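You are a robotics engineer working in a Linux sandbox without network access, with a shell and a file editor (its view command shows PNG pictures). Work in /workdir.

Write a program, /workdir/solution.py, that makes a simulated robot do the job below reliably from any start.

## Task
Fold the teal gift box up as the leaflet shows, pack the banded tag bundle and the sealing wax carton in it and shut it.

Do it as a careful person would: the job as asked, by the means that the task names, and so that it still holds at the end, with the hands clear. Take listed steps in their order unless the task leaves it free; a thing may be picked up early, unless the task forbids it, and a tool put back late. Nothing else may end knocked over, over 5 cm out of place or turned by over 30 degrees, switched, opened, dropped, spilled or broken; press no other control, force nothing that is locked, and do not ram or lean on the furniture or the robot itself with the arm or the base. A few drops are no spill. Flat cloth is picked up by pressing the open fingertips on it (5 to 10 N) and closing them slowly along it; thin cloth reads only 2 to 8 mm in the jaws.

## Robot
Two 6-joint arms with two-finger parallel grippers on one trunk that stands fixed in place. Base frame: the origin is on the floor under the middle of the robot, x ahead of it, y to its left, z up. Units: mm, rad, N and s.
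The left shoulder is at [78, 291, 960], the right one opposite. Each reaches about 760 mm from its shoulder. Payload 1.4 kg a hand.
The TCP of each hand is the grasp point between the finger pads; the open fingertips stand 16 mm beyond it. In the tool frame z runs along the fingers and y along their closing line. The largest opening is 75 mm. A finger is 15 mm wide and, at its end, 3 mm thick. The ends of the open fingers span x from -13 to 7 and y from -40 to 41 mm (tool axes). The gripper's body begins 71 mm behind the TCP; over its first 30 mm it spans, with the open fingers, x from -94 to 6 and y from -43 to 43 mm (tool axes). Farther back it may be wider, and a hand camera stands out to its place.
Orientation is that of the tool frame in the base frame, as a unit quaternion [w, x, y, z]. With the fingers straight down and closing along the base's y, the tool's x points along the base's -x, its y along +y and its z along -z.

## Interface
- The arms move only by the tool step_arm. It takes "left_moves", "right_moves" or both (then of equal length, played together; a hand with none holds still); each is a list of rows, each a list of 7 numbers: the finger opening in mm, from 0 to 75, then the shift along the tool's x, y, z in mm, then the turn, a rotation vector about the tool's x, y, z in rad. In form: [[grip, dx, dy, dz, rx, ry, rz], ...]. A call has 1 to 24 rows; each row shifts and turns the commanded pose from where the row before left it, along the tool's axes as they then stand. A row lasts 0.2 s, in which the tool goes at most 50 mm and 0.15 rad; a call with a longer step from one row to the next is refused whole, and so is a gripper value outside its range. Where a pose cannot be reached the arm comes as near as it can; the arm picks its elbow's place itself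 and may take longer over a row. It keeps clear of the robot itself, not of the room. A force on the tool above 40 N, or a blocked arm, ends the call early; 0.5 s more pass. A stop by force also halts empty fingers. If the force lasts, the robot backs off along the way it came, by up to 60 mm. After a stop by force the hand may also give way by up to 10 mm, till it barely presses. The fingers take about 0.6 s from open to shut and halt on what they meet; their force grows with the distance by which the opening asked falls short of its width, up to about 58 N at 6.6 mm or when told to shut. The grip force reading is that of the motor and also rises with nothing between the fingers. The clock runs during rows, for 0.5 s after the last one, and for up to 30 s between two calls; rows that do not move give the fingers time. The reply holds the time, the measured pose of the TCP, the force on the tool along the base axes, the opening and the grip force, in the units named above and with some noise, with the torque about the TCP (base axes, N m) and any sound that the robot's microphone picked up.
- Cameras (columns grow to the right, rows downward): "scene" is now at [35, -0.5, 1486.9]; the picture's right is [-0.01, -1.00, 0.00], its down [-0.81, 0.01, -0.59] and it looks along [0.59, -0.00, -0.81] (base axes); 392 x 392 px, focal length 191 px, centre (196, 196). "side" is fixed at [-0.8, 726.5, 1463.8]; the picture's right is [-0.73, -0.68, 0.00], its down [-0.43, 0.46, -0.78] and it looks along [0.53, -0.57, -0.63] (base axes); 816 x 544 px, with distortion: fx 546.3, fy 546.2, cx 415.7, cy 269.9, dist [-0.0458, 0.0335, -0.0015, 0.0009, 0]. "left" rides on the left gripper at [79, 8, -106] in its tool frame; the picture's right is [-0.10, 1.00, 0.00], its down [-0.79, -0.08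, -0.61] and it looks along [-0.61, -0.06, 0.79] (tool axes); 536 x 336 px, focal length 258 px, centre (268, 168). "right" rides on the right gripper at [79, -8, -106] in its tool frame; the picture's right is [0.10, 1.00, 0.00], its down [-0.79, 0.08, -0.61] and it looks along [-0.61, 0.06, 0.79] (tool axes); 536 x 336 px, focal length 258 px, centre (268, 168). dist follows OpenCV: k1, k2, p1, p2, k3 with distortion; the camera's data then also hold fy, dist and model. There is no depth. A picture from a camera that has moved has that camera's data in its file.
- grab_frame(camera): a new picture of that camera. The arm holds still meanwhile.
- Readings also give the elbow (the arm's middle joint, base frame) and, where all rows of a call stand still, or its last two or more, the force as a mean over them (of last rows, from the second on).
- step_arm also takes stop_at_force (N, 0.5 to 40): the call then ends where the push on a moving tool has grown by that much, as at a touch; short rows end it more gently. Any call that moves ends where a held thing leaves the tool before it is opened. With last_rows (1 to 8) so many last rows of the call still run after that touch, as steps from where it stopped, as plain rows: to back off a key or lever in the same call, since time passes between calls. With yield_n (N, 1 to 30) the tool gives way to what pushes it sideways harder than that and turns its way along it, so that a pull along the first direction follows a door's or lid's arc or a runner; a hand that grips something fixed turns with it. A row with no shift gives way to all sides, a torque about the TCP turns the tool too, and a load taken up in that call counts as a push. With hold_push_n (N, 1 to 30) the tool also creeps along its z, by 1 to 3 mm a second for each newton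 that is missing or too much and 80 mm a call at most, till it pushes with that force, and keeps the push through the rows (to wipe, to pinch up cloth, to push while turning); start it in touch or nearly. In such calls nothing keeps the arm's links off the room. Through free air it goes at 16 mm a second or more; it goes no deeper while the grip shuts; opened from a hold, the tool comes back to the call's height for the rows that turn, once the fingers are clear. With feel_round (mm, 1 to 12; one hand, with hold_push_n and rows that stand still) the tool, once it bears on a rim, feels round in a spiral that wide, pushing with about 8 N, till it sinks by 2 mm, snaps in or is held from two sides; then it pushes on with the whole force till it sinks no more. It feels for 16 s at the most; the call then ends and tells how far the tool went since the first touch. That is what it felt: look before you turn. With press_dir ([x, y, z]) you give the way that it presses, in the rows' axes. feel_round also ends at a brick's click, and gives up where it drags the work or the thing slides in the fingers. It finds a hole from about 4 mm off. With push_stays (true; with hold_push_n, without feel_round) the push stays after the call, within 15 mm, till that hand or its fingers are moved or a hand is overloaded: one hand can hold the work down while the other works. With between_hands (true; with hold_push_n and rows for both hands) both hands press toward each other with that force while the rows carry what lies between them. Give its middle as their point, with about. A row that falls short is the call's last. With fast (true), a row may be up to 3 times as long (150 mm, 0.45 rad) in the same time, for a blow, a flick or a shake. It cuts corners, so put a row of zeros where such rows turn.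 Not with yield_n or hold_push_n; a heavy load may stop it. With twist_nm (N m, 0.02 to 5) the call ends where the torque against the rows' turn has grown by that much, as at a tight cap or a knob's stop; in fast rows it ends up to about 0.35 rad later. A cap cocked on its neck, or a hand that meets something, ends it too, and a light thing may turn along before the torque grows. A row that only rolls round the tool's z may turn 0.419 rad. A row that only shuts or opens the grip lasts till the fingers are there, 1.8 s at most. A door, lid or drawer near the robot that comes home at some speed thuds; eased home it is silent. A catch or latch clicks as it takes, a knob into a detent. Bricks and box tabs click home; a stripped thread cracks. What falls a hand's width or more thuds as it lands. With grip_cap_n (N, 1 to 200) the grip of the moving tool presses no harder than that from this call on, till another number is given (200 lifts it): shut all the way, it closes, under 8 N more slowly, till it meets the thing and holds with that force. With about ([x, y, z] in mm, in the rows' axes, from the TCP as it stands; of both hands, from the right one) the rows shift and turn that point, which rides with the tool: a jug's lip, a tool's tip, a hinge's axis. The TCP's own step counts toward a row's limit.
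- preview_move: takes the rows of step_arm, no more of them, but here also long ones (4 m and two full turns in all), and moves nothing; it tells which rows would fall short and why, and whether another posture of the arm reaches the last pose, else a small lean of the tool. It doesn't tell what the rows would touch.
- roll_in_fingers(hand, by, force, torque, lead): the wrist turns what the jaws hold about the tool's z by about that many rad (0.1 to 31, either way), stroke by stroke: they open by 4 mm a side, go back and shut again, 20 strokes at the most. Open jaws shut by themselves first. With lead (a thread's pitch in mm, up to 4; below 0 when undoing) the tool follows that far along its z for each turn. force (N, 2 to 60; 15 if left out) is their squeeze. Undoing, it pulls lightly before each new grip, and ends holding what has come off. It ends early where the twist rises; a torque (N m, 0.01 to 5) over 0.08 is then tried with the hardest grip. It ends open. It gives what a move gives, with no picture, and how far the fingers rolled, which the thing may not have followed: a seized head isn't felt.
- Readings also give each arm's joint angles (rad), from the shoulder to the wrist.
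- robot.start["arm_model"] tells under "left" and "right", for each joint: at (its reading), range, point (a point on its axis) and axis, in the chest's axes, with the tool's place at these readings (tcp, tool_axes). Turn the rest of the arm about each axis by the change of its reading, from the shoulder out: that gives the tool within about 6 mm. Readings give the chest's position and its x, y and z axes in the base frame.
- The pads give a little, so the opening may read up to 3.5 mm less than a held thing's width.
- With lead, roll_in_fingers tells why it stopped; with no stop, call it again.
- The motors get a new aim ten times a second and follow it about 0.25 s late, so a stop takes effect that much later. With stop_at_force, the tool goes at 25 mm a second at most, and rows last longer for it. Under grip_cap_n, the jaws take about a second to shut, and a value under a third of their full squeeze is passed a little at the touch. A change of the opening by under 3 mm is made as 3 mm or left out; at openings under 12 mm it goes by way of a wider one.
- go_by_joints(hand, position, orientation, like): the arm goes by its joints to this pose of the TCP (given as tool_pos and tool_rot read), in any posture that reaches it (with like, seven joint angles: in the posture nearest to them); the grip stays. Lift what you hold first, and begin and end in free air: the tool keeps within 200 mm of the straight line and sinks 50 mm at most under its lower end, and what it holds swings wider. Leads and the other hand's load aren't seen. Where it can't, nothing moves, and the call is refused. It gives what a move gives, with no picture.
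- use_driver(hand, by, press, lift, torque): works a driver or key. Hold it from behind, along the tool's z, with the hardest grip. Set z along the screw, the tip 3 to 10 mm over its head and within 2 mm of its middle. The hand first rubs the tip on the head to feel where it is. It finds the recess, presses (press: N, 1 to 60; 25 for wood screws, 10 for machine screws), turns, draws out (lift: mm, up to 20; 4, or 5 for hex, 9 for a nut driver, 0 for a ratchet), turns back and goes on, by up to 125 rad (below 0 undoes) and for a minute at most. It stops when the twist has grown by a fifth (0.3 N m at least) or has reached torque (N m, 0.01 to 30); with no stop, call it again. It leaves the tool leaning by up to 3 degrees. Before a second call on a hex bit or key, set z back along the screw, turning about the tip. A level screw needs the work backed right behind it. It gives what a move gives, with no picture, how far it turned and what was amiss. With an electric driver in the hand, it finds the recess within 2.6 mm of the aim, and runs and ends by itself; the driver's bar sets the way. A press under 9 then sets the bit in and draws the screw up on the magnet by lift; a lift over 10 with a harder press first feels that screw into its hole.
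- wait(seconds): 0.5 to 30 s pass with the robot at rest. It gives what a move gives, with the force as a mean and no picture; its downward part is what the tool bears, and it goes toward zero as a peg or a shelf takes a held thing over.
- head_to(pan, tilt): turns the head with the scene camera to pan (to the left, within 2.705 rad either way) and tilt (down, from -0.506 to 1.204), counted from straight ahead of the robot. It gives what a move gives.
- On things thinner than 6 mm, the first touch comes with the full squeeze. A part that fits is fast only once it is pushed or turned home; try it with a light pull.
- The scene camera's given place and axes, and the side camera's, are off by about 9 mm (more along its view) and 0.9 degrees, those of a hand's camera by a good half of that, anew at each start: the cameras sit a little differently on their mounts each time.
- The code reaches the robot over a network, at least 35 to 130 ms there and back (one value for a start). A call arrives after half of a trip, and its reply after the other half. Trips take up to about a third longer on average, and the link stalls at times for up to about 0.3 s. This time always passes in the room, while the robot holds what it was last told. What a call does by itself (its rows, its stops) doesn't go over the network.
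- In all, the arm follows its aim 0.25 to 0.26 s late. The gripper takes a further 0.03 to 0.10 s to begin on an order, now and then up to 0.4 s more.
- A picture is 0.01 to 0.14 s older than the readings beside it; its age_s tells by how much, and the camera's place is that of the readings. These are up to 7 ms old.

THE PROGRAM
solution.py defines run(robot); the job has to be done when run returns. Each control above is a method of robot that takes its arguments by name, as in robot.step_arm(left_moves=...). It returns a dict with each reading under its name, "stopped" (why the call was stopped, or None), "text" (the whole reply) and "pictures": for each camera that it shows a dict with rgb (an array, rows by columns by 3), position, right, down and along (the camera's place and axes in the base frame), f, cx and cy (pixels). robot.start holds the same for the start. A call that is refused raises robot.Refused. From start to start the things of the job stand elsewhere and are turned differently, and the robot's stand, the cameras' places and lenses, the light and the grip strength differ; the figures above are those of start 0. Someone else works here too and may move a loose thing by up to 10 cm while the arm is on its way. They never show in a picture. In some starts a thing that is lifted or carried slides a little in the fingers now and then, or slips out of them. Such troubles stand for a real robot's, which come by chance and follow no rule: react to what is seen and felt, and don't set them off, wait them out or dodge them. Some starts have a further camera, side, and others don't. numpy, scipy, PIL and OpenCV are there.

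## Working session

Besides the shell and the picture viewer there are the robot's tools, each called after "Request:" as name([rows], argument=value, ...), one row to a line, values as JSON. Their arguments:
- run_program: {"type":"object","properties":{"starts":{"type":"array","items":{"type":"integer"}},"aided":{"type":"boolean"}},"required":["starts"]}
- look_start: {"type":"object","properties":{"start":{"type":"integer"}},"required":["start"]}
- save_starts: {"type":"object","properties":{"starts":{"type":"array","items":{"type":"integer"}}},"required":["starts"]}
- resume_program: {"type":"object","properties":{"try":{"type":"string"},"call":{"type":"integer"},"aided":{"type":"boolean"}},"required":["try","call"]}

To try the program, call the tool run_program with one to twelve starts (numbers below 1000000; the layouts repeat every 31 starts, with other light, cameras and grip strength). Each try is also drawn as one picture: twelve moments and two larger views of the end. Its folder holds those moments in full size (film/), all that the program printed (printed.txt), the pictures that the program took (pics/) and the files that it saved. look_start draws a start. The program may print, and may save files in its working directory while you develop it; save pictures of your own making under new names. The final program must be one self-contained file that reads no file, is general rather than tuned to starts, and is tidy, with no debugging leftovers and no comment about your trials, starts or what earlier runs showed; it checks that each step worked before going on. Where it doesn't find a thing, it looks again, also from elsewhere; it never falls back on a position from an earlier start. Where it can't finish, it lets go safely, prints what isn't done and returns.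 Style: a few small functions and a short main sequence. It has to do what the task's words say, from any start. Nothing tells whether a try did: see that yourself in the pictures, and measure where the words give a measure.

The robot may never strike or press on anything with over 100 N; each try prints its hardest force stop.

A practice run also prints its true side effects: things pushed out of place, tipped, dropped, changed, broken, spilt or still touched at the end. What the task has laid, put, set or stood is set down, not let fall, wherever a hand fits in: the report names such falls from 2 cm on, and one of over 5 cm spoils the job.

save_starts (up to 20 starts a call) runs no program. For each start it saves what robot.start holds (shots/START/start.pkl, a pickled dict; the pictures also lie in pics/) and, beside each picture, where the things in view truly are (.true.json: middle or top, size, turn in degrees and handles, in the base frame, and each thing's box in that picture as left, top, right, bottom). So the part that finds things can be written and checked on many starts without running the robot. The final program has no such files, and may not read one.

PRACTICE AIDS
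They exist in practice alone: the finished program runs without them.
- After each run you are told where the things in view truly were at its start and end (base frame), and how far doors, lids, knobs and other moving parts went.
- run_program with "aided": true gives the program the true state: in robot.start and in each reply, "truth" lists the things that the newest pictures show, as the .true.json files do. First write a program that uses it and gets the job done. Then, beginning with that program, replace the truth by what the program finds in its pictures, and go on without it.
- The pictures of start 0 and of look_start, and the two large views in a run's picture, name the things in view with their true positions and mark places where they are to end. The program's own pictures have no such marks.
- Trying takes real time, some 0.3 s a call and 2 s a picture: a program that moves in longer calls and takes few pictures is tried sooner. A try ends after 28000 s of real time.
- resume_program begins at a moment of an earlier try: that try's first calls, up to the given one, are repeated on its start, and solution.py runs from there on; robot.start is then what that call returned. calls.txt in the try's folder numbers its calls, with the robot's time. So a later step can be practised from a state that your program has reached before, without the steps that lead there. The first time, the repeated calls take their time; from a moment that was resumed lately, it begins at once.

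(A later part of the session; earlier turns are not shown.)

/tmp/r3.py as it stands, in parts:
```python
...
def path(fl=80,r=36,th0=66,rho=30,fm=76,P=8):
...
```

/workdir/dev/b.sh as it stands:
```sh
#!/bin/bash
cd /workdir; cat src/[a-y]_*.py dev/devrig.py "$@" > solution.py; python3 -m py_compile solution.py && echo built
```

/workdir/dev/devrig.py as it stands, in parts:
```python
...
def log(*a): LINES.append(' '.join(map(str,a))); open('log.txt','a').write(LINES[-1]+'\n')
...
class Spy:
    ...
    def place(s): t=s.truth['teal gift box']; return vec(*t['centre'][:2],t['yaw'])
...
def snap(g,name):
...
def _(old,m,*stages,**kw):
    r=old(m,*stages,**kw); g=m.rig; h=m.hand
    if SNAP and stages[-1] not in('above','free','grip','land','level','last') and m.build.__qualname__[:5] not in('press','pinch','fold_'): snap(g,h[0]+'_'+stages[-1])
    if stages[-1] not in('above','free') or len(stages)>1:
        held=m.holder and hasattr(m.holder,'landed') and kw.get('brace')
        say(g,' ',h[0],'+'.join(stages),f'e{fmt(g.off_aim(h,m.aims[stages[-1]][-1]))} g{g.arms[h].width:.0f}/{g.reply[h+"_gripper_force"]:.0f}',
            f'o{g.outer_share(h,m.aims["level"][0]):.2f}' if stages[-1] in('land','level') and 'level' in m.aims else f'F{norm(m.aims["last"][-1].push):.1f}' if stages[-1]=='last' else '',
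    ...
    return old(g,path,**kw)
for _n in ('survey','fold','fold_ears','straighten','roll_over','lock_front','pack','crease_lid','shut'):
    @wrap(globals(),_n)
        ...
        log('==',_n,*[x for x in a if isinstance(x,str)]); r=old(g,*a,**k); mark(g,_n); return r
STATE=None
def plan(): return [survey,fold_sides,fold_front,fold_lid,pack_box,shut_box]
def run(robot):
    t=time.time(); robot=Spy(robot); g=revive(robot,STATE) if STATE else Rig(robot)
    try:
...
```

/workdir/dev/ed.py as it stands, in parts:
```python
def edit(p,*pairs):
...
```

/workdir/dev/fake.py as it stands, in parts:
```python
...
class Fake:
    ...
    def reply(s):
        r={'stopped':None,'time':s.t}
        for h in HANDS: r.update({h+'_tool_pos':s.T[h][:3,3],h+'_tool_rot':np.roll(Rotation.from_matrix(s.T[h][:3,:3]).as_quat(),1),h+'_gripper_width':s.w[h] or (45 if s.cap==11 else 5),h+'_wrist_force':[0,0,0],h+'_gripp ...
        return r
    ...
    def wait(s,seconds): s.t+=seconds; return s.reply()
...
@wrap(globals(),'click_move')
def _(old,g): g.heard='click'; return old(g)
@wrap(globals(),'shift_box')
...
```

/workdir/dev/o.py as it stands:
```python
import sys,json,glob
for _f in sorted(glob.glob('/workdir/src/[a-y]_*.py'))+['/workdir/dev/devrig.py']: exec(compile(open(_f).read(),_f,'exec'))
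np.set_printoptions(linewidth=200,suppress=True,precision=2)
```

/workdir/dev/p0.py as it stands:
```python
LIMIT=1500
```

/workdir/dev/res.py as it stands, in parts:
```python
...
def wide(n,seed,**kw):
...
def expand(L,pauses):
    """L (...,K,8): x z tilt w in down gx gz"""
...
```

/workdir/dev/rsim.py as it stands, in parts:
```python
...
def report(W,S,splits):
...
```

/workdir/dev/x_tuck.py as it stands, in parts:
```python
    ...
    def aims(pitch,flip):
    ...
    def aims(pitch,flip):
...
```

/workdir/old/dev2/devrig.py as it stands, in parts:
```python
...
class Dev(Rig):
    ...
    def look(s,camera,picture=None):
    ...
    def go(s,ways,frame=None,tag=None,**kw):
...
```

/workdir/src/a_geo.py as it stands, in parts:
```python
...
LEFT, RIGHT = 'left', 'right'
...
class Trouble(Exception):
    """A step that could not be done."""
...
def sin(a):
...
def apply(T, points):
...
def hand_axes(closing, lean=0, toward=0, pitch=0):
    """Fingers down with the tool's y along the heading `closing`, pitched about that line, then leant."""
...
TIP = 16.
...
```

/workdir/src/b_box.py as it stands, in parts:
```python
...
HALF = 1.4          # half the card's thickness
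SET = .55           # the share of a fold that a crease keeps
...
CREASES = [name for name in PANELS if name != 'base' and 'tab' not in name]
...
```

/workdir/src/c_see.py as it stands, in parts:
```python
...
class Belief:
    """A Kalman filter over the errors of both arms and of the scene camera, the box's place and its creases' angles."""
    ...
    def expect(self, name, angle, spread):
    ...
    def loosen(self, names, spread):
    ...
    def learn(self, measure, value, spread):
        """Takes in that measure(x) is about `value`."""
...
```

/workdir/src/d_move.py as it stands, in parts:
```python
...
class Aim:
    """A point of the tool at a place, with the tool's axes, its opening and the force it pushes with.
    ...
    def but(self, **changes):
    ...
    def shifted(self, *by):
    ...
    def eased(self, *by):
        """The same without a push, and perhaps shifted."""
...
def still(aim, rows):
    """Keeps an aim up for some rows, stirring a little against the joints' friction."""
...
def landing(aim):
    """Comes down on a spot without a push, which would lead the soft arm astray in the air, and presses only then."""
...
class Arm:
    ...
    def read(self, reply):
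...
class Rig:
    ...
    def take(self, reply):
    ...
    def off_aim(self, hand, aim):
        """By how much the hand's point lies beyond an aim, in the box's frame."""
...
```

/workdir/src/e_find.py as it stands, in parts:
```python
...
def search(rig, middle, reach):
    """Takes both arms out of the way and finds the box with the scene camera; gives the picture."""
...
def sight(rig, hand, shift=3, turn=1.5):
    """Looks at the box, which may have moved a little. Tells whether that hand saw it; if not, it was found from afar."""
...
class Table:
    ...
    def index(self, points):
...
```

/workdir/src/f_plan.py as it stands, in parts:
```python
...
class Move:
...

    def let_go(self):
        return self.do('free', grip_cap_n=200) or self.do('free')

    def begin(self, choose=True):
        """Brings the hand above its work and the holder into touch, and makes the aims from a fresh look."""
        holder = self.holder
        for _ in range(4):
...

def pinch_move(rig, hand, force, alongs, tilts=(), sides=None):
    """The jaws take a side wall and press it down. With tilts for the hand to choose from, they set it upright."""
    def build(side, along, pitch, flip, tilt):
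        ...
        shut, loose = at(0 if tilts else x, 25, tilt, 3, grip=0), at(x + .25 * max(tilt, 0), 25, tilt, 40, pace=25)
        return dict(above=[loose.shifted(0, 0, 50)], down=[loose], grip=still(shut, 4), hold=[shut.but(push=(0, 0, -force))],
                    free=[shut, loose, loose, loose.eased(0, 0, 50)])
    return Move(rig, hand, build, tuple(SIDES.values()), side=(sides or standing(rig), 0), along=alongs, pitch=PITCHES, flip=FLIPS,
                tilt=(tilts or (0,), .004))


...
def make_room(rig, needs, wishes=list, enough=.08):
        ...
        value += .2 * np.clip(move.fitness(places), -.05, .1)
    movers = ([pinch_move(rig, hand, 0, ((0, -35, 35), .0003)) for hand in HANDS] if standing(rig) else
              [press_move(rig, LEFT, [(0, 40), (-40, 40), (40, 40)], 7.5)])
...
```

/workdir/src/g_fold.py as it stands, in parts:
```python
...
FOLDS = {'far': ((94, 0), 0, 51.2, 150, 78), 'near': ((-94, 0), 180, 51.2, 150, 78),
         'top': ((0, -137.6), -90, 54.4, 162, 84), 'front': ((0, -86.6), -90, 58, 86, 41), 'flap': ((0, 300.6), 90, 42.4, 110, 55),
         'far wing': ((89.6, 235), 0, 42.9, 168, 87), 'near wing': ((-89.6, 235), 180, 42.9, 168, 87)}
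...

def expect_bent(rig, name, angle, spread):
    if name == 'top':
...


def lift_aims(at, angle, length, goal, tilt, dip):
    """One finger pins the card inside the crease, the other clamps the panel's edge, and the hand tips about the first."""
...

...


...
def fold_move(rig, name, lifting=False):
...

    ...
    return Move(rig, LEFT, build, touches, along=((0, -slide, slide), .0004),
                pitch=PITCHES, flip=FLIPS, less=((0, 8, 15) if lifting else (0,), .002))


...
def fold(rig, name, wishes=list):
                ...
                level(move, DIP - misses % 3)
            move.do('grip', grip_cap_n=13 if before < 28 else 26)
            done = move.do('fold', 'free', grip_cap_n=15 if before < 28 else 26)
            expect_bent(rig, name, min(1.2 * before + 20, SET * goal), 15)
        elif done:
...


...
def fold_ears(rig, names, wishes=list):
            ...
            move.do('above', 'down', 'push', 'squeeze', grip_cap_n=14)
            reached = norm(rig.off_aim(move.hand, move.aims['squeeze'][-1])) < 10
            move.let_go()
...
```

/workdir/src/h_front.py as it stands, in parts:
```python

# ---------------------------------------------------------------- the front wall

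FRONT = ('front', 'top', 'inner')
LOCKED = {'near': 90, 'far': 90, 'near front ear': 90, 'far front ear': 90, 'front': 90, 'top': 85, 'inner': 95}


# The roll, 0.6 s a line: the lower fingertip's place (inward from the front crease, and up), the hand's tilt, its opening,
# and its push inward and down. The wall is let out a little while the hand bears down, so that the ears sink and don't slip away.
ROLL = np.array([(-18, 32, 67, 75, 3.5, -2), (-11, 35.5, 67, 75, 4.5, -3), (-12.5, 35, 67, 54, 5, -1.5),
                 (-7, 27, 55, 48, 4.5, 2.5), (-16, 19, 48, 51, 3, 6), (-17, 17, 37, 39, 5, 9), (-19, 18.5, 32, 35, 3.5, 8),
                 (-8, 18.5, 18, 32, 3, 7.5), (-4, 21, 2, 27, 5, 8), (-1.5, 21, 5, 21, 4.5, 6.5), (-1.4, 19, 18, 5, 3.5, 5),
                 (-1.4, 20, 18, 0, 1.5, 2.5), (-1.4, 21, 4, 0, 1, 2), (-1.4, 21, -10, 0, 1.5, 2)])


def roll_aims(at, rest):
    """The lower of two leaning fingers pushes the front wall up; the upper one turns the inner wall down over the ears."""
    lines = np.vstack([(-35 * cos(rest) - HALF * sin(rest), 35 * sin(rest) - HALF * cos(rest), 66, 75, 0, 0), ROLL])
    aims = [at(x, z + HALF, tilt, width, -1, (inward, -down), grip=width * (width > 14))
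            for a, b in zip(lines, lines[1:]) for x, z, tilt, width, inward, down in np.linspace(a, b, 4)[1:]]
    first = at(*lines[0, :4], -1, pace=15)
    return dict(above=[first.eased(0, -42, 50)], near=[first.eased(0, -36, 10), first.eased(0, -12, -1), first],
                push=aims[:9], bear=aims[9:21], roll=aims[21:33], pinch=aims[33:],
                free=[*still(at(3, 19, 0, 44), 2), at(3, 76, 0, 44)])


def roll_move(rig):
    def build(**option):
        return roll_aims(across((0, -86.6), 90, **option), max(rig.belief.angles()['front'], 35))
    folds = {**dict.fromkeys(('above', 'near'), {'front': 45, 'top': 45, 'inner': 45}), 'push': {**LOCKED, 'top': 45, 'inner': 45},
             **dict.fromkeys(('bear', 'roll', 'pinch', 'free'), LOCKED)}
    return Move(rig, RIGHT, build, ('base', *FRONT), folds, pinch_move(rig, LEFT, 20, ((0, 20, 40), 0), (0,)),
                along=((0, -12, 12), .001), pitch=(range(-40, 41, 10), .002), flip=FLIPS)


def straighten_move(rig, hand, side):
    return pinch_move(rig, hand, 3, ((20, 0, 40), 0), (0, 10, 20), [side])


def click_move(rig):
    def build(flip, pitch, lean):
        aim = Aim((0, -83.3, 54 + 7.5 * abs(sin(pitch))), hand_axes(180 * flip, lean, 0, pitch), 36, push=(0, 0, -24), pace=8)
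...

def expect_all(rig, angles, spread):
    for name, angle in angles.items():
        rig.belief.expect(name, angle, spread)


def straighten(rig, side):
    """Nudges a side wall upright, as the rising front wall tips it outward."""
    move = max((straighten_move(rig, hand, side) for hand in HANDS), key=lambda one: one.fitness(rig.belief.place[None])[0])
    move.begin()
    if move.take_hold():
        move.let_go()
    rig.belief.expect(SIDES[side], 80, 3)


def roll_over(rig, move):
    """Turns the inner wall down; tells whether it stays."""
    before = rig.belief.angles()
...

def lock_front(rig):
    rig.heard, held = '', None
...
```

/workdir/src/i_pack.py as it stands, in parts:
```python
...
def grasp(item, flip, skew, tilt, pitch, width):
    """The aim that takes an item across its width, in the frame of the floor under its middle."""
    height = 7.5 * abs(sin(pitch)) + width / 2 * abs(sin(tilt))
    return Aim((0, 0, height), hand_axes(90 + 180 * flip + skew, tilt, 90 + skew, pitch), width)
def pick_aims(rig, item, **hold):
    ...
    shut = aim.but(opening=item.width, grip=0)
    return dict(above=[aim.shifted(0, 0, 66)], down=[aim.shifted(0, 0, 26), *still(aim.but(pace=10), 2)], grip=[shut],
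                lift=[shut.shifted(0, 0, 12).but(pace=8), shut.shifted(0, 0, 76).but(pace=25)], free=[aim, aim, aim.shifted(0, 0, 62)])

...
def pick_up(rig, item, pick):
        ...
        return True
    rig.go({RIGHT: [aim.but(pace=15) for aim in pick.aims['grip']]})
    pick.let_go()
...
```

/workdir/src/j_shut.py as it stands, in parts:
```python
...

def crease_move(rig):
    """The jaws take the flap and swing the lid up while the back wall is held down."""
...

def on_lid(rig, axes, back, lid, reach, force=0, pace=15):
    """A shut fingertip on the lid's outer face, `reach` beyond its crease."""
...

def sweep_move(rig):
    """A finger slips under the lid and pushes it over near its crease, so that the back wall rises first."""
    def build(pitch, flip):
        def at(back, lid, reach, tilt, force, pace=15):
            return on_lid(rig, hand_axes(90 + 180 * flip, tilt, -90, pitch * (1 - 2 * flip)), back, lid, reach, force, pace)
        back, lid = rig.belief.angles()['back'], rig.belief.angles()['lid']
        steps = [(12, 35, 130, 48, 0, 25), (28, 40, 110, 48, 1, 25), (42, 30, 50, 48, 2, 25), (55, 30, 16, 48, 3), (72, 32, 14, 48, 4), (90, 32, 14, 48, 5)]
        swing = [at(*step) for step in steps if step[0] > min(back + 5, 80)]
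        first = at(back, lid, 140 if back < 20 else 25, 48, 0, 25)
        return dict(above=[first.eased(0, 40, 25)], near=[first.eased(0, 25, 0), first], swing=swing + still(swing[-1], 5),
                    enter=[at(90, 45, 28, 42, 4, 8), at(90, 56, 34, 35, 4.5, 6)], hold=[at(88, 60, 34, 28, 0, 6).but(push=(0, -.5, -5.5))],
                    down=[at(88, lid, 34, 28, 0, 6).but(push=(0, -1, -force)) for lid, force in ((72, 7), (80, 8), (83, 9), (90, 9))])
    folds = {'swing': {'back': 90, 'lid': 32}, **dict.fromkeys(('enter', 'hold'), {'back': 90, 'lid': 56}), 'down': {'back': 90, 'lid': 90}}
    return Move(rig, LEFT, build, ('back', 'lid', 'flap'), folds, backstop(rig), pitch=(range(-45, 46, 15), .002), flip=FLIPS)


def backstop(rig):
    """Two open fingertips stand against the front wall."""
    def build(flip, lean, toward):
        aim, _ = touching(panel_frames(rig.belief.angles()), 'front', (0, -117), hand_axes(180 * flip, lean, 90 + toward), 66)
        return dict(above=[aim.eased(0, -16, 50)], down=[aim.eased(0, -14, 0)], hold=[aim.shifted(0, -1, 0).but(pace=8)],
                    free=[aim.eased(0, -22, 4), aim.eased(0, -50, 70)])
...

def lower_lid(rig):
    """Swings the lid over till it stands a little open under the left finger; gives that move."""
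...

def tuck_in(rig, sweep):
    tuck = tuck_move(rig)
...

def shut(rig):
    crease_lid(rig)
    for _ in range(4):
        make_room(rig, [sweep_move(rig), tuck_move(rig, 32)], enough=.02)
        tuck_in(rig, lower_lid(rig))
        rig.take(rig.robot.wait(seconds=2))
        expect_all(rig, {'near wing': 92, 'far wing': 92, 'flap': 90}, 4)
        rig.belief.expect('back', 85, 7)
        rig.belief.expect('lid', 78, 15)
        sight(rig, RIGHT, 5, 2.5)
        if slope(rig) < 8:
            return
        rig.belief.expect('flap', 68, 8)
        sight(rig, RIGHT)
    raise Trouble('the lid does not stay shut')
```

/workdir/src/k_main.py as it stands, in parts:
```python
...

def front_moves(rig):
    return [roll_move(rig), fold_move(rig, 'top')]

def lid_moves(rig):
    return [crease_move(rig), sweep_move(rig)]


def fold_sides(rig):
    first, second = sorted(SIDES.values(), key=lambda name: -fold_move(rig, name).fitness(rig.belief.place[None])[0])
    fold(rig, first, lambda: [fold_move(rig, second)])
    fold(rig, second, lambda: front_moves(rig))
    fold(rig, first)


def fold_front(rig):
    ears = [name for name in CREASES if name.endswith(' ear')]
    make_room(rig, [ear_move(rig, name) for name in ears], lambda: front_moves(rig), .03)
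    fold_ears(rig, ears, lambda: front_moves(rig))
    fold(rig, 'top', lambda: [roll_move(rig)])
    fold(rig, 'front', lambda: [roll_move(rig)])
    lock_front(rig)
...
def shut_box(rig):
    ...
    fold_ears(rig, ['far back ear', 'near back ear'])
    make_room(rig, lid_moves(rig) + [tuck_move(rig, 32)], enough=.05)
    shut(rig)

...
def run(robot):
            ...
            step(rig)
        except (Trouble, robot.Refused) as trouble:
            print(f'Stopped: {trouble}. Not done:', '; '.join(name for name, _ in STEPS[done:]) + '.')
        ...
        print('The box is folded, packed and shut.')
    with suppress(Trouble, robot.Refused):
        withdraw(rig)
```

```bash
cd /workdir; cp -r src old/src_051b; cat > /tmp/e1.py <<'E'
exec(open('/workdir/dev/ed.py').read())
edit('g_fold.py',
("'front': ((0, -86.6), -90, 58, 86, 41)","'front': ((0, -86.6), -90, 58, 86, 11)"),
(("def expect_bent(","def lift_aims"),'''def expect_all(rig, angles, spread):
    for name, angle in angles.items():
        rig.belief.expect(name, angle, spread)


def expect_bent(rig, name, angle, spread):
    if name == 'top':
        expect_all(rig, {'top': angle / 2, 'inner': angle / 2}, 6 + .35 * angle)
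        rig.belief.learn(lambda x: x[Belief.ANGLE + CREASES.index('top'):][:2].sum(), angle, spread)
    else:
        rig.belief.expect(name, angle, spread)
    if name == 'front':
        rig.belief.loosen(('near', 'far', 'near front ear', 'far front ear', 'inner'), 4)


'''),
("""                pitch=PITCHES, flip=FLIPS, less=""","""                pitch=(range(-20, 21, 10), .003) if bent(rig, name) < 12 else PITCHES, flip=FLIPS, less="""),
("""            move.do('grip', grip_cap_n=13 if before < 28 else 26)
            done = move.do('fold', 'free', grip_cap_n=15 if before < 28 else 26)
            expect_bent(rig, name, min(1.2 * before + 20, SET * goal), 15)""",
"""            squeeze = min(15 + 1.5 * misses, 19) if before < 28 else 26
            move.do('grip', grip_cap_n=squeeze - 2)
            done = move.do('fold', 'free', grip_cap_n=squeeze)
            expect_bent(rig, name, min(1.2 * before + 18, SET * goal), 9 if name == 'front' else 15)"""),
)
edit('f_plan.py',
("grip=still(shut, 4)","grip=still(shut, 6)"),
("def pinch_move(rig, hand, force, alongs, tilts=(), sides=None):","def pinch_move(rig, hand, force, alongs, tilts=(), sides=(1, -1)):"),
("side=(sides or standing(rig), 0)","side=(sides, 0)"),
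("pinch_move(rig, hand, 0, ((0, -35, 35), .0003)) for","pinch_move(rig, hand, 0, ((0, -35, 35), .0003), sides=standing(rig)) for"),
("    def let_go(self):\n        return self.do('free', grip_cap_n=200) or self.do('free')",
 "    def let_go(self):\n        return self.do('free', grip_cap_n=200) or self.do('free')\n\n    def lag(self, stage):\n        \"\"\"How far the hand is from the end of a stage.\"\"\"\n        return norm(self.rig.off_aim(self.hand, self.aims[stage][-1]))"),
)
edit('g_fold.py',("norm(rig.off_aim(move.hand, move.aims['squeeze'][-1])) < 10","move.lag('squeeze') < 10"))
open('/workdir/src/h_front.py','w').write('''

# ---------------------------------------------------------------- the front wall

FRONT = ('front', 'top', 'inner')
LOCKED = {'near': 90, 'far': 90, 'near front ear': 90, 'far front ear': 90, 'front': 90, 'top': 86, 'inner': 94}

# Strokes of two open, leaning fingers, 0.6 s a line: the lower fingertip's place (inward from the front crease, and up),
# the hand's tilt, its opening, and its push inward and down.
RAISE = [(-88, -1, 54, 75, 0, 1), (-70, -1, 54, 75, .5, 1), (-52, -1, 54, 75, 1.5, 1), (-40, 6, 54, 75, 2, 0), (-28, 16, 52, 75, 2.5, -1),
         (-14, 24, 50, 75, 3.5, -1.5), (-1, 27, 48, 75, 5, -1)]
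# The roll, in legs. The wall is let out a little while the hand bears down, so that the ears sink and don't slip away.
ROLL = [[(-18.6, 21, 48, 75, 0, 0), (-7.2, 24.2, 51, 75, 1.8, -1.6), (-.8, 25, 43, 75, 3.4, -2)],
        [(.6, 25, 36, 55, 5.3, -.4), (-.7, 21.4, 36, 46, 4, 2.8)],
        [(-10, 20, 41, 45, 1, 6.4), (-16, 20, 37, 41.5, 1.8, 8.3)],
        [(-14.3, 20, 28, 36, 2.7, 7.9), (-8.2, 19, 10.5, 34, 3.8, 6.2)],
        [(-3.4, 21, 3, 29, 5.5, 5.7), (1.3, 19.4, 2, 25, 5, 4.4), (-1.4, 14, 11.5, 0, 3.3, 4.2)],
        [(-1.4, 19, 13, 0, 3, 4), (-1.4, 24.6, 2.5, 0, 3, 5), (-1.4, 19, -9, 0, 1.2, 4.8)]]


def front_move(rig, side, rolling=True):
    """The lower of two leaning fingers pushes the front wall up while a side wall is held upright.
    In the roll, the upper finger then turns the inner wall down over the ears."""
    def build(**option):
        at = across((0, -86.6), 90, **option)

        def stroke(*lines):
            return [at(x, z + HALF, tilt, width, -1, (inward, -down), grip=width * (width > 14))
                    for a, b in zip(lines, lines[1:]) for x, z, tilt, width, inward, down in np.linspace(a, b, 4)[1:]]
        above, ready = at(-86, 64, 52, 75, -1), (-39, 23, 48, 75, 0, 0)
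        out = [at(-14, 24, 48, 75, -1, pace=20), at(-45, 26, 48, 75, -1), at(-76, 34, 52, 75, -1), above]
        if not rolling:
            swing = stroke((-92, 8, 54, 75, 0, 0), *RAISE)
            return dict(above=[above], near=[at(-96, 45, 54, 75, -1), at(-92, 8, 54, 75, -1, pace=20)], low=swing[:9],
                        swing=swing[9:] + still(swing[-1], 9), out=out)
        legs = {k: stroke(before[-1], *leg) for k, (before, leg) in enumerate(zip([[ready], *ROLL], ROLL))}
        return {'above': [above], 'near': [at(-78, 26, 50, 75, -1), at(*ready[:4], -1, pace=20)], **legs, 'out': out,
                'free': [*still(at(3, 19, 0, 44), 2), at(3, 76, 0, 44)]}
    folds = {**dict.fromkeys(('above', 'near', 'low', 'out'), {'front': 45 if rolling else 15, 'top': 45, 'inner': 45}),
             **dict.fromkeys((0, 'swing'), {**LOCKED, 'top': 45, 'inner': 45}), **dict.fromkeys((1, 2, 3, 4, 5, 'free'), LOCKED)}
    return Move(rig, RIGHT, build, ('base', *FRONT), folds, pinch_move(rig, LEFT, 20, ((0, 20, 40), 0), (0,), [side]),
                along=((0, -12, 12), .001), pitch=(range(-40, 41, 10), .002), flip=FLIPS)


def click_move(rig, along=0):
    def build(flip, pitch, lean):
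        aim = Aim((along, -83.3, 54 + 7.5 * abs(sin(pitch))), hand_axes(180 * flip, lean, 0, pitch), 36, push=(0, 0, -24), pace=8)
        return dict(above=[aim.eased(0, 0, 28)], press=landing(aim) + still(aim, 4),
                    harder=still(aim.but(push=(0, 0, -31)), 4), free=[aim.eased(), aim.eased(0, 0, 28)])
    return Move(rig, LEFT, build, CREASES, flip=FLIPS, pitch=PITCHES, lean=(range(-20, 21, 10), .004))


def see_front_open(rig, move):
    """Takes both hands off a front wall that has sprung back; the side that was held stays upright."""
    move.do('out', grip_cap_n=200) or move.do('out')
    move.holder.let_go()
    held, other = (SIDES[move.holder.option['side'] * s] for s in (1, -1))
    expect_all(rig, {'near front ear': 79, 'far front ear': 79, held: 81}, 4)
    rig.belief.expect(other, 77, 6)
    rig.belief.expect('front', 49, 6)
    expect_bent(rig, 'top', 92, 8)
    sight(rig, RIGHT, 6, 3)


def raise_front(rig, side):
    """Stands the front wall up against the ears, so that its crease keeps it half up."""
    move = front_move(rig, side, False)
    move.begin()
    move.do('above', 'near', 'low', 'swing', brace=.7, grip_cap_n=200)
    see_front_open(rig, move)


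def roll_over(rig, side):
    """Turns the inner wall down, steering the soft arm by where its lower fingertip has got to; tells whether the wall stays."""
    move, trim = front_move(rig, side), np.zeros(3)
    move.begin()
    move.do('above', 'near', grip_cap_n=32)
    for leg in range(len(ROLL)):
        end = move.aims[leg][-1]
        move.aims[leg] = [aim.shifted(*trim) for aim in move.aims[leg]]
        move.do(leg, brace=.7, grip_cap_n=32 if leg < len(ROLL) - 1 else 200)
        width = rig.arms[RIGHT].width
        off = rig.off_aim(RIGHT, end.but(point=(0, np.copysign(width / 2, end.point[1]), TIP))) * (0, 1, 1)
        trim -= (0, .4, .55) * np.clip(off, -15, 15)
        if off[2] > 22 or leg == 4 and width > 31:
            break
    if not 6 < width < 14:
        move.aims['out'].insert(0, move.aims[leg][-1].eased().but(grip=min(width + 20, 75)))
        see_front_open(rig, move)
        return False
    move.let_go()
    move.holder.let_go()
    expect_all(rig, LOCKED, 4)
    sight(rig, RIGHT, 6, 3)
    return rig.belief.angles()['front'] > 78 and bent(rig, 'top') > 155


def click_home(rig):
    """Presses on the top of the front wall till both tabs have clicked into the base."""
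    for attempt, along in enumerate((0, -45, 45)):
        if rig.heard.count('click') < 2:
            move = click_move(rig, along)
            move.begin()
            move.do('above', 'press', *['harder'] * (attempt > 0), 'free') or move.let_go()
            sight(rig, move.hand)
    return 'click' in rig.heard


def front_moves(rig):
    return [front_move(rig, side) for side in SIDES]


def lock_front(rig):
    """Each stroke tips the side that is not held outward, so the sides are held in turn."""
    rig.heard, side = '', 0
    for attempt in range(9):
        fold(rig, 'front', lambda: front_moves(rig))
        make_room(rig, front_moves(rig), enough=.02 - .01 * attempt)
        side = -side or min(SIDES, key=lambda one: front_move(rig, one).fitness(rig.belief.place[None])[0])
        if not attempt or rig.belief.angles()['front'] < 37:
            raise_front(rig, side)
        elif roll_over(rig, side) and click_home(rig):
            expect_all(rig, LOCKED, 1)
            rig.belief.fixed = tuple(LOCKED)
            return
    raise Trouble("the inner wall does not lock")
''')
edit('i_pack.py',
("height = 7.5 * abs(sin(pitch))","height = 2 + 7.5 * abs(sin(pitch))"),
("grip=[shut],\n                lift","grip=still(shut, 8),\n                lift"),
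("[aim.but(pace=15) for aim in pick.aims['grip']]","[pick.aims['grip'][0].but(pace=15)]"),
)
edit('j_shut.py',
(("def crease_move(rig):","def on_lid("),'''def lift_move(rig):
    """The jaws take the flap and swing the lid up, and with it the back wall, whose crease is the softer; a side wall is held down."""
    def build(pitch, flip):
        at, angles = across((0, 0), 90, 0, pitch, flip), rig.belief.angles()

        def on_flap(back, width, radius=14, grip=None):
            lid = angles['lid'] + max(back - angles['back'], 0) / 6
            _, v, z = apply(lid_frames(rig, back, lid)['flap'], (0, 300.6 + radius, 0))
            return at(v, z, min(back + lid + angles['flap'] - 90, 25), width, pace=30, grip=grip)
        rest, swing = angles['back'], [on_flap(back, 3, grip=0) for back in (12, 26, 40, 56) if back > angles['back'] + 5]
        return dict(above=[on_flap(rest, 36, 75)], down=[on_flap(rest, 36)], grip=still(on_flap(rest, 3, grip=0), 5), swing=swing + still(swing[-1], 11),
                    free=[on_flap(40, 3, grip=0), on_flap(20, 3, grip=0), on_flap(20, 40), on_flap(20, 40), on_flap(20, 40, 75)])
    return Move(rig, LEFT, build, ('flap', 'lid'), {'swing': {'back': 56, 'lid': 9}, 'free': {'back': 20}},
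                pinch_move(rig, RIGHT, 12, ((20, 0, -20, 40), .0002)), pitch=PITCHES, flip=FLIPS)


def lift_lid(rig):
    """Creases the back wall, so that the lid stands far enough off the table for a finger to get under it."""
    for _ in range(4):
        if 180 - slope(rig) > 8:
            return
        make_room(rig, [lift_move(rig)], lambda: lid_moves(rig), 0)
        move = lift_move(rig)
        move.begin()
        move.do('above', 'down', grip_cap_n=200)
        move.do('grip', grip_cap_n=25)
        if rig.arms[LEFT].width < 8.5:
            move.do('swing', 'free', brace=.01) or move.let_go()
        else:
            rig.go({LEFT: move.aims['down'] * 2 + move.aims['above']})
        move.holder.let_go()
        rig.belief.expect('back', 17, 8)
        rig.belief.loosen(('lid', 'flap'), 4)
        sight(rig, LEFT, 5, 2.5)
    raise Trouble("the back wall's crease does not stay folded")


'''),
(("def sweep_move(rig):","def backstop("),'''def sweep_move(rig):
    """A finger slips under the lid and pushes it up till the back wall stands, then folds it over.
    Once the lid's crease has given, the finger has to push close to it, or the wings would catch on the ears."""
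    def build(pitch, flip):
        def at(back, lid, reach, tilt, force, pace=15, down=0):
            aim = on_lid(rig, hand_axes(90 + 180 * flip, tilt, -90, pitch * (1 - 2 * flip)), back, lid, reach, force, pace)
            return aim.but(push=aim.push - (0, 0, down))
        back, lid = max(rig.belief.angles()['back'], 8), rig.belief.angles()['lid']
        steps = [(28, 135, 0), (48, 110, .5), (68, 75, 1.5), (90, 46, 3)] if lid < 14 else [(48, 18, 2), (68, 16, 3), (90, 16, 4)]
        swing = [at(rise, lid + rise / 11, reach, 48, force, 20) for rise, reach, force in steps if rise > min(back + 5, 80)]
        first = at(back, lid, 140 if lid < 14 else 22, 48, 0, 25)
        fold = [at(90, 20, 44, 48, 6, 8, 3), at(90, 38, 42, 45, 4.5, 8, 1.5)] if lid < 14 else []
        return dict(above=[first.eased(0, 40, 25)], near=[first.eased(0, 25, 0), first], swing=swing + still(swing[-1], 5),
                    enter=fold + [at(90, 56, 40, 35, 4, 6)], hold=[at(88, 60, 40, 28, 0, 6).but(push=(0, -.5, -4.5))],
                    down=[at(88, lid, 40, 28, 0, 6).but(push=(0, -1, -force)) for lid, force in ((72, 6), (80, 7), (83, 8), (90, 8))],
                    out=[at(70, 50, 40, 40, 0), at(50, 45, 30, 48, 0), at(50, 45, 30, 48, 0).eased(0, 50, 40)])
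    folds = {'swing': {'back': 90, 'lid': 10}, **dict.fromkeys(('enter', 'hold'), {'back': 90, 'lid': 56}), 'down': {'back': 90, 'lid': 90}}
    return Move(rig, LEFT, build, ('back', 'lid', 'flap'), folds, backstop(rig), pitch=(range(-45, 46, 15), .002), flip=FLIPS)


'''),
(("def lower_lid(rig):","def tuck_in("),'''def lid_moves(rig):
    return [sweep_move(rig), tuck_move(rig, 32)]


def lower_lid(rig, sweep):
    """Swings the lid over till it stands a little open under the left finger; tells whether it got there."""
    sweep.begin()
    done = all(sweep.do(*stages, brace=.7) and sweep.lag(stages[-1]) < 20 for stages in (('above', 'near', 'swing'), ('enter', 'hold')))
    if not done:
        sweep.do('out')
    sweep.holder.let_go()
    rig.belief.expect('back', *(88, 4) if done else (45, 15))
    rig.belief.expect('lid', *(57, 10) if done else (20, 20))
    return done


'''),
(("def shut(rig):",None),'''def shut(rig):
    for _ in range(5):
        lift_lid(rig)
        make_room(rig, lid_moves(rig), enough=.02)
        sweep = sweep_move(rig)
        if lower_lid(rig, sweep):
            tuck_in(rig, sweep)
            rig.take(rig.robot.wait(seconds=2))
            expect_all(rig, {'near wing': 92, 'far wing': 92, 'flap': 90}, 4)
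            rig.belief.expect('back', 85, 7)
            rig.belief.expect('lid', 78, 15)
        search(rig, rig.belief.place.copy(), (42, 42, 12))
        if slope(rig) < 8:
            return
        rig.belief.expect('flap', 68, 8)
        rig.look('scene')
    raise Trouble('the lid does not stay shut')
'''),
)
edit('k_main.py',
(("def front_moves(rig):","def fold_sides("),""),
("    fold(rig, second, lambda: front_moves(rig))\n","    fold(rig, second, lambda: [*front_moves(rig), fold_move(rig, 'top')])\n"),
(("    make_room(rig, [ear_move(rig, name) for name in ears]","    lock_front(rig)"),"""    make_room(rig, [ear_move(rig, name) for name in ears], lambda: [*front_moves(rig), fold_move(rig, 'top')], .03)
    fold_ears(rig, ears, lambda: [*front_moves(rig), fold_move(rig, 'top')])
    fold(rig, 'top', lambda: front_moves(rig))
"""),
("    make_room(rig, lid_moves(rig) + [tuck_move(rig, 32)], enough=.05)\n","    make_room(rig, [lift_move(rig), *lid_moves(rig)], enough=.05)\n"),
("except (Trouble, robot.Refused) as trouble:","except Exception as trouble:"),
("with suppress(Trouble, robot.Refused):","with suppress(Exception):"),
)
s=open('/workdir/dev/devrig.py').read()
s=s.replace("'straighten','roll_over','lock_front','pack','crease_lid','shut'","'raise_front','roll_over','lock_front','pack','lift_lid','lower_lid','shut'")
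s=s.replace("'+'.join(stages)","'+'.join(map(str,stages))").replace("snap(g,h[0]+'_'+stages[-1])","snap(g,h[0]+'_'+str(stages[-1]))").replace("not in('above','free','grip','land','level','last')","not in('above','free','grip','land','level','last','near','out',0,2,4)")
open('/workdir/dev/devrig.py','w').write(s)
E
python3 /tmp/e1.py; bash dev/b.sh dev/p0.py; cat dev/fs.py; (python3 dev/fake.py 9 & python3 dev/fake.py 23; wait); python3 dev/fs.py 9 23
```

```text
built
"""compact fold statistics"""
import sys,re
for d in sys.argv[1:]:
    print('#',d); line=''
    on=False
    for l in open(d+'/log.txt'):
        l=l.rstrip()
        if l.startswith('=='):
            on=l.startswith('== fold ')
            if line: print(line); line=''
            if on: print(l)
            continue
        if not on: continue
        if '> fold_move' in l:
            if line: print(line)
            line=' '+' '.join(l.split()[3:8])
        elif 'SHIFT' in l or '!' in l or 'BAD' in l or 'UNREACH' in l or 'TROUBLE' in l: line+=' {'+' '.join(l.split()[1:])[:60]+'}'
        elif 'land e' in l: line+=' L'+l[l.index(' e[')+2:].strip()
        elif 'grip e' in l: line+=' G'+l[l.index(' e[')+2:].strip()
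        elif 'free e' in l: line+=(' O ' if 'more' in l else ' F ')+' '.join(l[l.index(' g')+1:].split()[1:])
    if line: print(line)
TROUBLE the inner wall does not lock
real 50 sim 583
TROUBLE the inner wall does not lock
real 111 sim 616
# 9Traceback (most recent call last):
  File "/workdir/dev/fs.py", line 6, in <module>
    for l in open(d+'/log.txt'):
             ~~~~^^^^^^^^^^^^^^
FileNotFoundError: [Errno 2] No such file or directory: '9/log.txt'
```

```bash
cd /workdir; sed -i "s/(45 if s.cap==11 else 5)/(45 if s.cap==11 else 7)/; s/def _(old,g): g.heard='click'; return old(g)/def _(old,g,*a): g.heard='click, click'; return old(g,*a)/" dev/fake.py
cat > dev/fo.py <<'E'
"""overview of dry runs: per stage the shifts and the lowest scores"""
import sys,re
for k in sys.argv[1:]:
    out=[]; t=open(f'/tmp/fake_start{k}/log.txt').read()
    for l in t.splitlines():
        if m:=re.search(r'SHIFT (\[.*?\]) -> (\[.*?\])',l): out.append('S'+m[2].replace(' ',','))
        elif (m:=re.match(r'  > (\w+?)(_move)? (\w) (.*) s(\S+) c\S+ pair(\S+)',l)):
            s=float(m[6]) or float(m[5])
            if s<.03 or m[1] in('front','lift','sweep','tuck'): out.append(f'{m[1]}{s*100:.0f}')
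        elif re.search('GAP|UNREACH|TROUBLE|Error|DRAWN',l): out.append('{'+l.strip()[:44]+'}')
    print(k,re.findall(r'^\d+ (\d+)s',t,re.M)[-1]+'s',*out)
E
(for k in 9 0 12 14 21; do python3 dev/fake.py $k; done & for k in 23 25 6 27; do python3 dev/fake.py $k; done; wait) >/dev/null; python3 dev/fo.py 9 0 12 14 21 23 25 6 27
```

```text
9 594s S[405,114,5] S[405,154,5] front7 front3 S[315,194,-13] S[315,-6,-13] lift10 sweep14 tuck10
0 675s S[544,326,-12] S[454,366,-12] S[454,206,6] S[484,46,-30] S[454,166,6] S[484,86,6] front9 front2 S[484,86,24] S[604,126,24] S[484,-74,6] S[514,46,6] lift9 sweep10 tuck7
12 615s S[411,180,-9] S[411,180,9] S[381,180,-9] S[411,140,-9] front13 front2 S[381,60,-9] lift8 sweep11 tuck13
14 656s S[528,192,6] S[438,152,6] S[438,32,6] S[438,232,-12] S[468,112,6] front12 front5 S[588,112,24] S[468,-8,6] plan_transfer2 plan_transfer-88 draw_nearer-8 {DRAWN} plan_transfer-53 put-10 {DRAWN} lift7 sweep13 tuck12
21 657s S[406,198,3] S[436,158,-15] S[436,118,3] S[436,78,-15] S[436,-42,21] front8 S[466,-2,21] front2 S[586,158,39] S[466,-42,3] lift8 sweep12 tuck13
23 681s S[579,182,20] fold2 {UNREACHABLE left -0.05 [0.05 1.44 0.42 1.59 } S[519,142,20] fold-6 {UNREACHABLE left -0.06 [-0.03 1.41 0.38 1.29} S[489,142,2] S[549,62,-34] S[519,102,20] S[519,62,20] S[519,222,-16] S[519,62,20] front3 front-1 pinch-2 click1 S[639,62,20] S[699,262,74] S[579,62,20] S[549,62,2] lift6 sweep8 tuck7
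25 641s S[425,170,6] S[455,90,-12] S[455,130,6] S[455,90,-12] S[485,90,6] front7 front7 S[605,130,24] S[485,-70,6] lift8 sweep12 tuck9
6 596s S[388,189,27] S[418,189,-9] S[448,149,27] front7 front5 S[328,69,9] S[388,69,9] lift10 sweep13 tuck12
27 639s S[442,279,16] S[442,119,-2] S[472,79,-20] S[442,159,-2] S[472,79,16] front7 front-1 S[502,119,-2] S[622,119,34] S[502,-1,-2] plan_transfer-8 put-14 {DRAWN} lift8 sweep10 tuck12
```

```bash
cd /workdir; wc -l src/h_front.py src/j_shut.py; grep -h "> front_move\|> pinch_move l si.* al.* ti0 s.* pair0.00" /tmp/fake_start{9,0,12,14,21,23,25,6,27}/log.txt | grep -A1 front_move | grep -v '^--' | cut -c1-80 | paste - - ; sed -n '/== lock_front/,/MARK lock_front/p' /tmp/fake_start9/log.txt | cut -c1-110
```

```text
  126 src/h_front.py
  164 src/j_shut.py
  290 total
  > front_move r al12 pi-10 fl0 s0.09 c0.03 pair0.07	  > pinch_move l si1 al20 pi-20 fl1 ti0 s0.08 c0.04 pair0.00
  > front_move r al-12 pi-20 fl0 s0.07 c0.05 pair0.03	  > pinch_move l si-1 al40 pi30 fl1 ti0 s0.07 c0.06 pair0.00
  > front_move r al0 pi0 fl0 s0.11 c0.00 pair0.09	  > pinch_move l si-1 al40 pi10 fl1 ti0 s0.09 c0.02 pair0.00
  > front_move r al12 pi-30 fl0 s0.04 c0.07 pair0.02	  > pinch_move l si1 al20 pi-20 fl1 ti0 s0.03 c0.05 pair0.00
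  > front_move r al0 pi0 fl0 s0.12 c0.00 pair0.13	  > pinch_move l si-1 al40 pi0 fl0 ti0 s0.14 c0.00 pair0.00
  > front_move r al12 pi-30 fl0 s0.04 c0.07 pair0.02	  > pinch_move l si1 al40 pi-30 fl0 ti0 s0.06 c0.06 pair0.00
  > front_move r al0 pi0 fl0 s0.11 c0.00 pair0.12	  > pinch_move l si-1 al40 pi10 fl1 ti0 s0.12 c0.02 pair0.00
  > front_move r al12 pi-30 fl0 s0.04 c0.07 pair0.05	  > pinch_move l si1 al40 pi-30 fl0 ti0 s0.06 c0.06 pair0.00
  > front_move r al12 pi-10 fl0 s0.10 c0.03 pair0.08	  > pinch_move l si1 al40 pi-20 fl0 ti0 s0.08 c0.04 pair0.00
  > front_move r al-12 pi-20 fl0 s0.07 c0.05 pair0.02	  > pinch_move l si-1 al40 pi30 fl1 ti0 s0.07 c0.06 pair0.00
  > front_move r al-12 pi-30 fl0 s0.03 c0.07 pair0.03	  > pinch_move l si-1 al20 pi30 fl1 ti0 s0.03 c0.06 pair0.00
  > front_move r al12 pi-30 fl0 s0.04 c0.07 pair-0.01	  > pinch_move l si1 al40 pi-30 fl0 ti0 s-0.02 c0.06 pair0.00
  > front_move r al12 pi0 fl0 s0.10 c0.01 pair0.07	  > pinch_move l si1 al20 pi-20 fl1 ti0 s0.06 c0.04 pair0.00
  > front_move r al0 pi-20 fl0 s0.07 c0.04 pair0.00	  > pinch_move l si-1 al40 pi30 fl1 ti0 s0.07 c0.06 pair0.00
  > front_move r al0 pi-20 fl0 s0.07 c0.04 pair0.07	  > pinch_move l si-1 al40 pi20 fl1 ti0 s0.10 c0.04 pair0.00
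  > front_move r al0 pi-30 fl0 s0.05 c0.06 pair0.05	  > pinch_move l si1 al40 pi-30 fl0 ti0 s0.07 c0.06 pair0.00
  > front_move r al12 pi-10 fl0 s0.08 c0.03 pair0.07	  > pinch_move l si1 al40 pi-20 fl0 ti0 s0.08 c0.04 pair0.00
  > front_move r al-12 pi-20 fl0 s0.06 c0.05 pair-0.01	  > pinch_move l si-1 al40 pi30 fl1 ti0 s0.03 c0.06 pair0.00
== lock_front
== fold front
  > fold_move l al0 pi0 fl1 le0 s0.13 c0.00 pair0.13
119 269s   l above+land e[0 0 0] g75/0 o0.20  
120 271s   l grip e[0 0 0] g51/0   
122 277s   l fold+free e[0 0 0] g75/0   
122 277s MARK fold 
  > pinch_move l si-1 al0 pi0 fl1 ti0 s0.13 c0.00 pair0.00
122 277s SHIFT [405 114 5] -> [405 154 5] 
126 282s   l above+down e[0 0 0] g40/0   
127 284s   l grip e[0 0 0] g7/0   
128 285s   l hold e[0 0 0] g7/0   
== raise_front
  > front_move r al12 pi-10 fl0 s0.09 c0.03 pair0.07
  > pinch_move l si1 al20 pi-20 fl1 ti0 s0.08 c0.04 pair0.00
136 299s   l above+down e[0 0 0] g40/0   
137 301s   l grip e[0 0 0] g7/0   
138 302s   l hold e[0 0 0] g7/0   
140 310s   r above+near+low+swing e[0 0 0] g75/0  h[0 0 0] 
141 311s   r out e[0 0 0] g75/0   
142 314s MARK raise_front 
== fold front
142 314s MARK fold 
== roll_over
  > front_move r al-12 pi-20 fl0 s0.07 c0.05 pair0.03
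  > pinch_move l si-1 al40 pi30 fl1 ti0 s0.07 c0.06 pair0.00
146 322s   l above+down e[0 0 0] g40/0   
147 323s   l grip e[0 0 0] g7/0   
148 325s   l hold e[0 0 0] g7/0   
149 326s   r above+near e[0 0 0] g75/0   
150 329s   r 0 e[0 0 0] g75/0  h[0 0 0] 
151 330s   r 1 e[0 0 0] g46/0  h[0 0 0] 
152 332s   r 2 e[0 0 0] g42/0  h[0 0 0] 
153 334s   r 3 e[0 0 0] g34/0  h[0 0 0] 
154 336s   r 4 e[0 0 0] g7/0  h[0 0 0] 
155 339s   r 5 e[0 0 0] g7/0  h[0 0 0] 
157 343s MARK roll_over 
  > click_move l fl0 pi0 le0 s0.14 c0.00 pair0.14
161 353s   l above+press+free e[0 0 0] g36/0   
161 353s MARK lock_front 
```

```bash
cd /workdir; sed -i "s/    t=time.time(); robot=Spy(robot); g=revive(robot,STATE) if STATE else Rig(robot)/    global STATE\n    STATE=STATE or (robot.start['time']>1 and STATES[START]); t=time.time(); robot=Spy(robot); g=revive(robot,STATE) if STATE else Rig(robot)/; s/^STATE=None/STATE=None; STATES={}/" dev/devrig.py
cat > dev/p2.py <<'E'
LIMIT=1150
STATES={9:'/workdir/runs/051_start9/state402.pkl'}
def relock(g): expect_all(g,LOCKED,1); g.belief.fixed=tuple(LOCKED)
def plan(): return [relock,shut_box] if STATE else [survey,fold_sides,fold_front,fold_lid,pack_box,shut_box]
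E
cat > /tmp/r7.py <<'E'
import sys; sys.argv=['x']; sys.path.insert(0,'/workdir/dev'); from res import *
ns={}; s=open('/workdir/src/h_front.py').read(); exec(s[s.index('ROLL = '):s.index('def front_move')],ns)
L=np.array([(*r,.4,.55) for leg in ns['ROLL'] for r in leg],float); report(expand(L,(2,4,6,8,11)),wide(350,1),sp)
E
python3 /tmp/r7.py & (echo "STATE=STATES[9]" > /tmp/p3.py; bash dev/b.sh dev/p2.py /tmp/p3.py; python3 dev/fake.py 9; cut -c1-100 /tmp/fake_start9/log.txt | tail -42); wait; bash dev/b.sh dev/p2.py
```

```text
built
real 3 sim 69
== fold flap
402 0s MARK fold flap=61 nfe=90 fw=94 nw=92 inner=90 top=89 front=89 near=89 fbe=86 nbe=89 ffe=90 fa
== fold far wing
402 0s MARK fold 
== fold near wing
402 0s MARK fold 
== fold far wing
402 0s MARK fold 
== fold_ears
402 0s MARK fold_ears 
== shut
== lift_lid
  > lift_move l pi-10 fl0 s0.12 c0.02 pair0.09
  > pinch_move r si1 al-20 pi20 fl1 ti0 s0.08 c0.04 pair0.00
407 10s   r above+down e[0 0 0] g40/0   
408 11s   r grip e[0 0 0] g7/0   
409 12s   r hold e[0 0 0] g7/0   
410 14s   l above+down e[0 0 0] g36/0   
411 15s   l grip e[0 0 0] g7/0   
413 23s   l swing+free e[0 0 0] g40/0  h[0 0 0] 
414 25s MARK lift_lid 
== lower_lid
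  > sweep_move l pi0 fl0 s0.14 c0.00 pair0.14
  > backstop r fl1 le45 to0 s0.14 c0.00 pair0.00
419 35s   r above+down+hold e[0 0 0] g66/0   
420 40s   l above+near+swing e[0 0 0] g7/0  h[0 0 0] 
421 45s   l enter+hold e[0 0 0] g7/0  h[0 0 0] 
422 46s MARK lower_lid 
  > tuck_move r fl0 pi0 to0 s0.13 c0.00 pair0.13
425 51s   r above+push e[0 0 0] g7/0  h[0 0 0] 
426 52s   r last e[0 0 0] g7/0 F5.3 h[0 0 0] 
428 58s   r over+home e[0 0 0] g7/0  h[0 0 0] 
432 67s MARK shut 
(22, 76) 0.92 L0.1 E0.0 | (76, 20) 0.66 L0.2 E0.0 | (50, 42) 0.92 L0.1 E0.0 | (57, 32) 0.90 L0.1 E0.0 | (37, 60) 0.92 L0.1 E0.0 | (80, 6) 0.24 L0.5 E0.2 | (7, 85) 0.74 L0.2 E0.0 all 0.76
built
```

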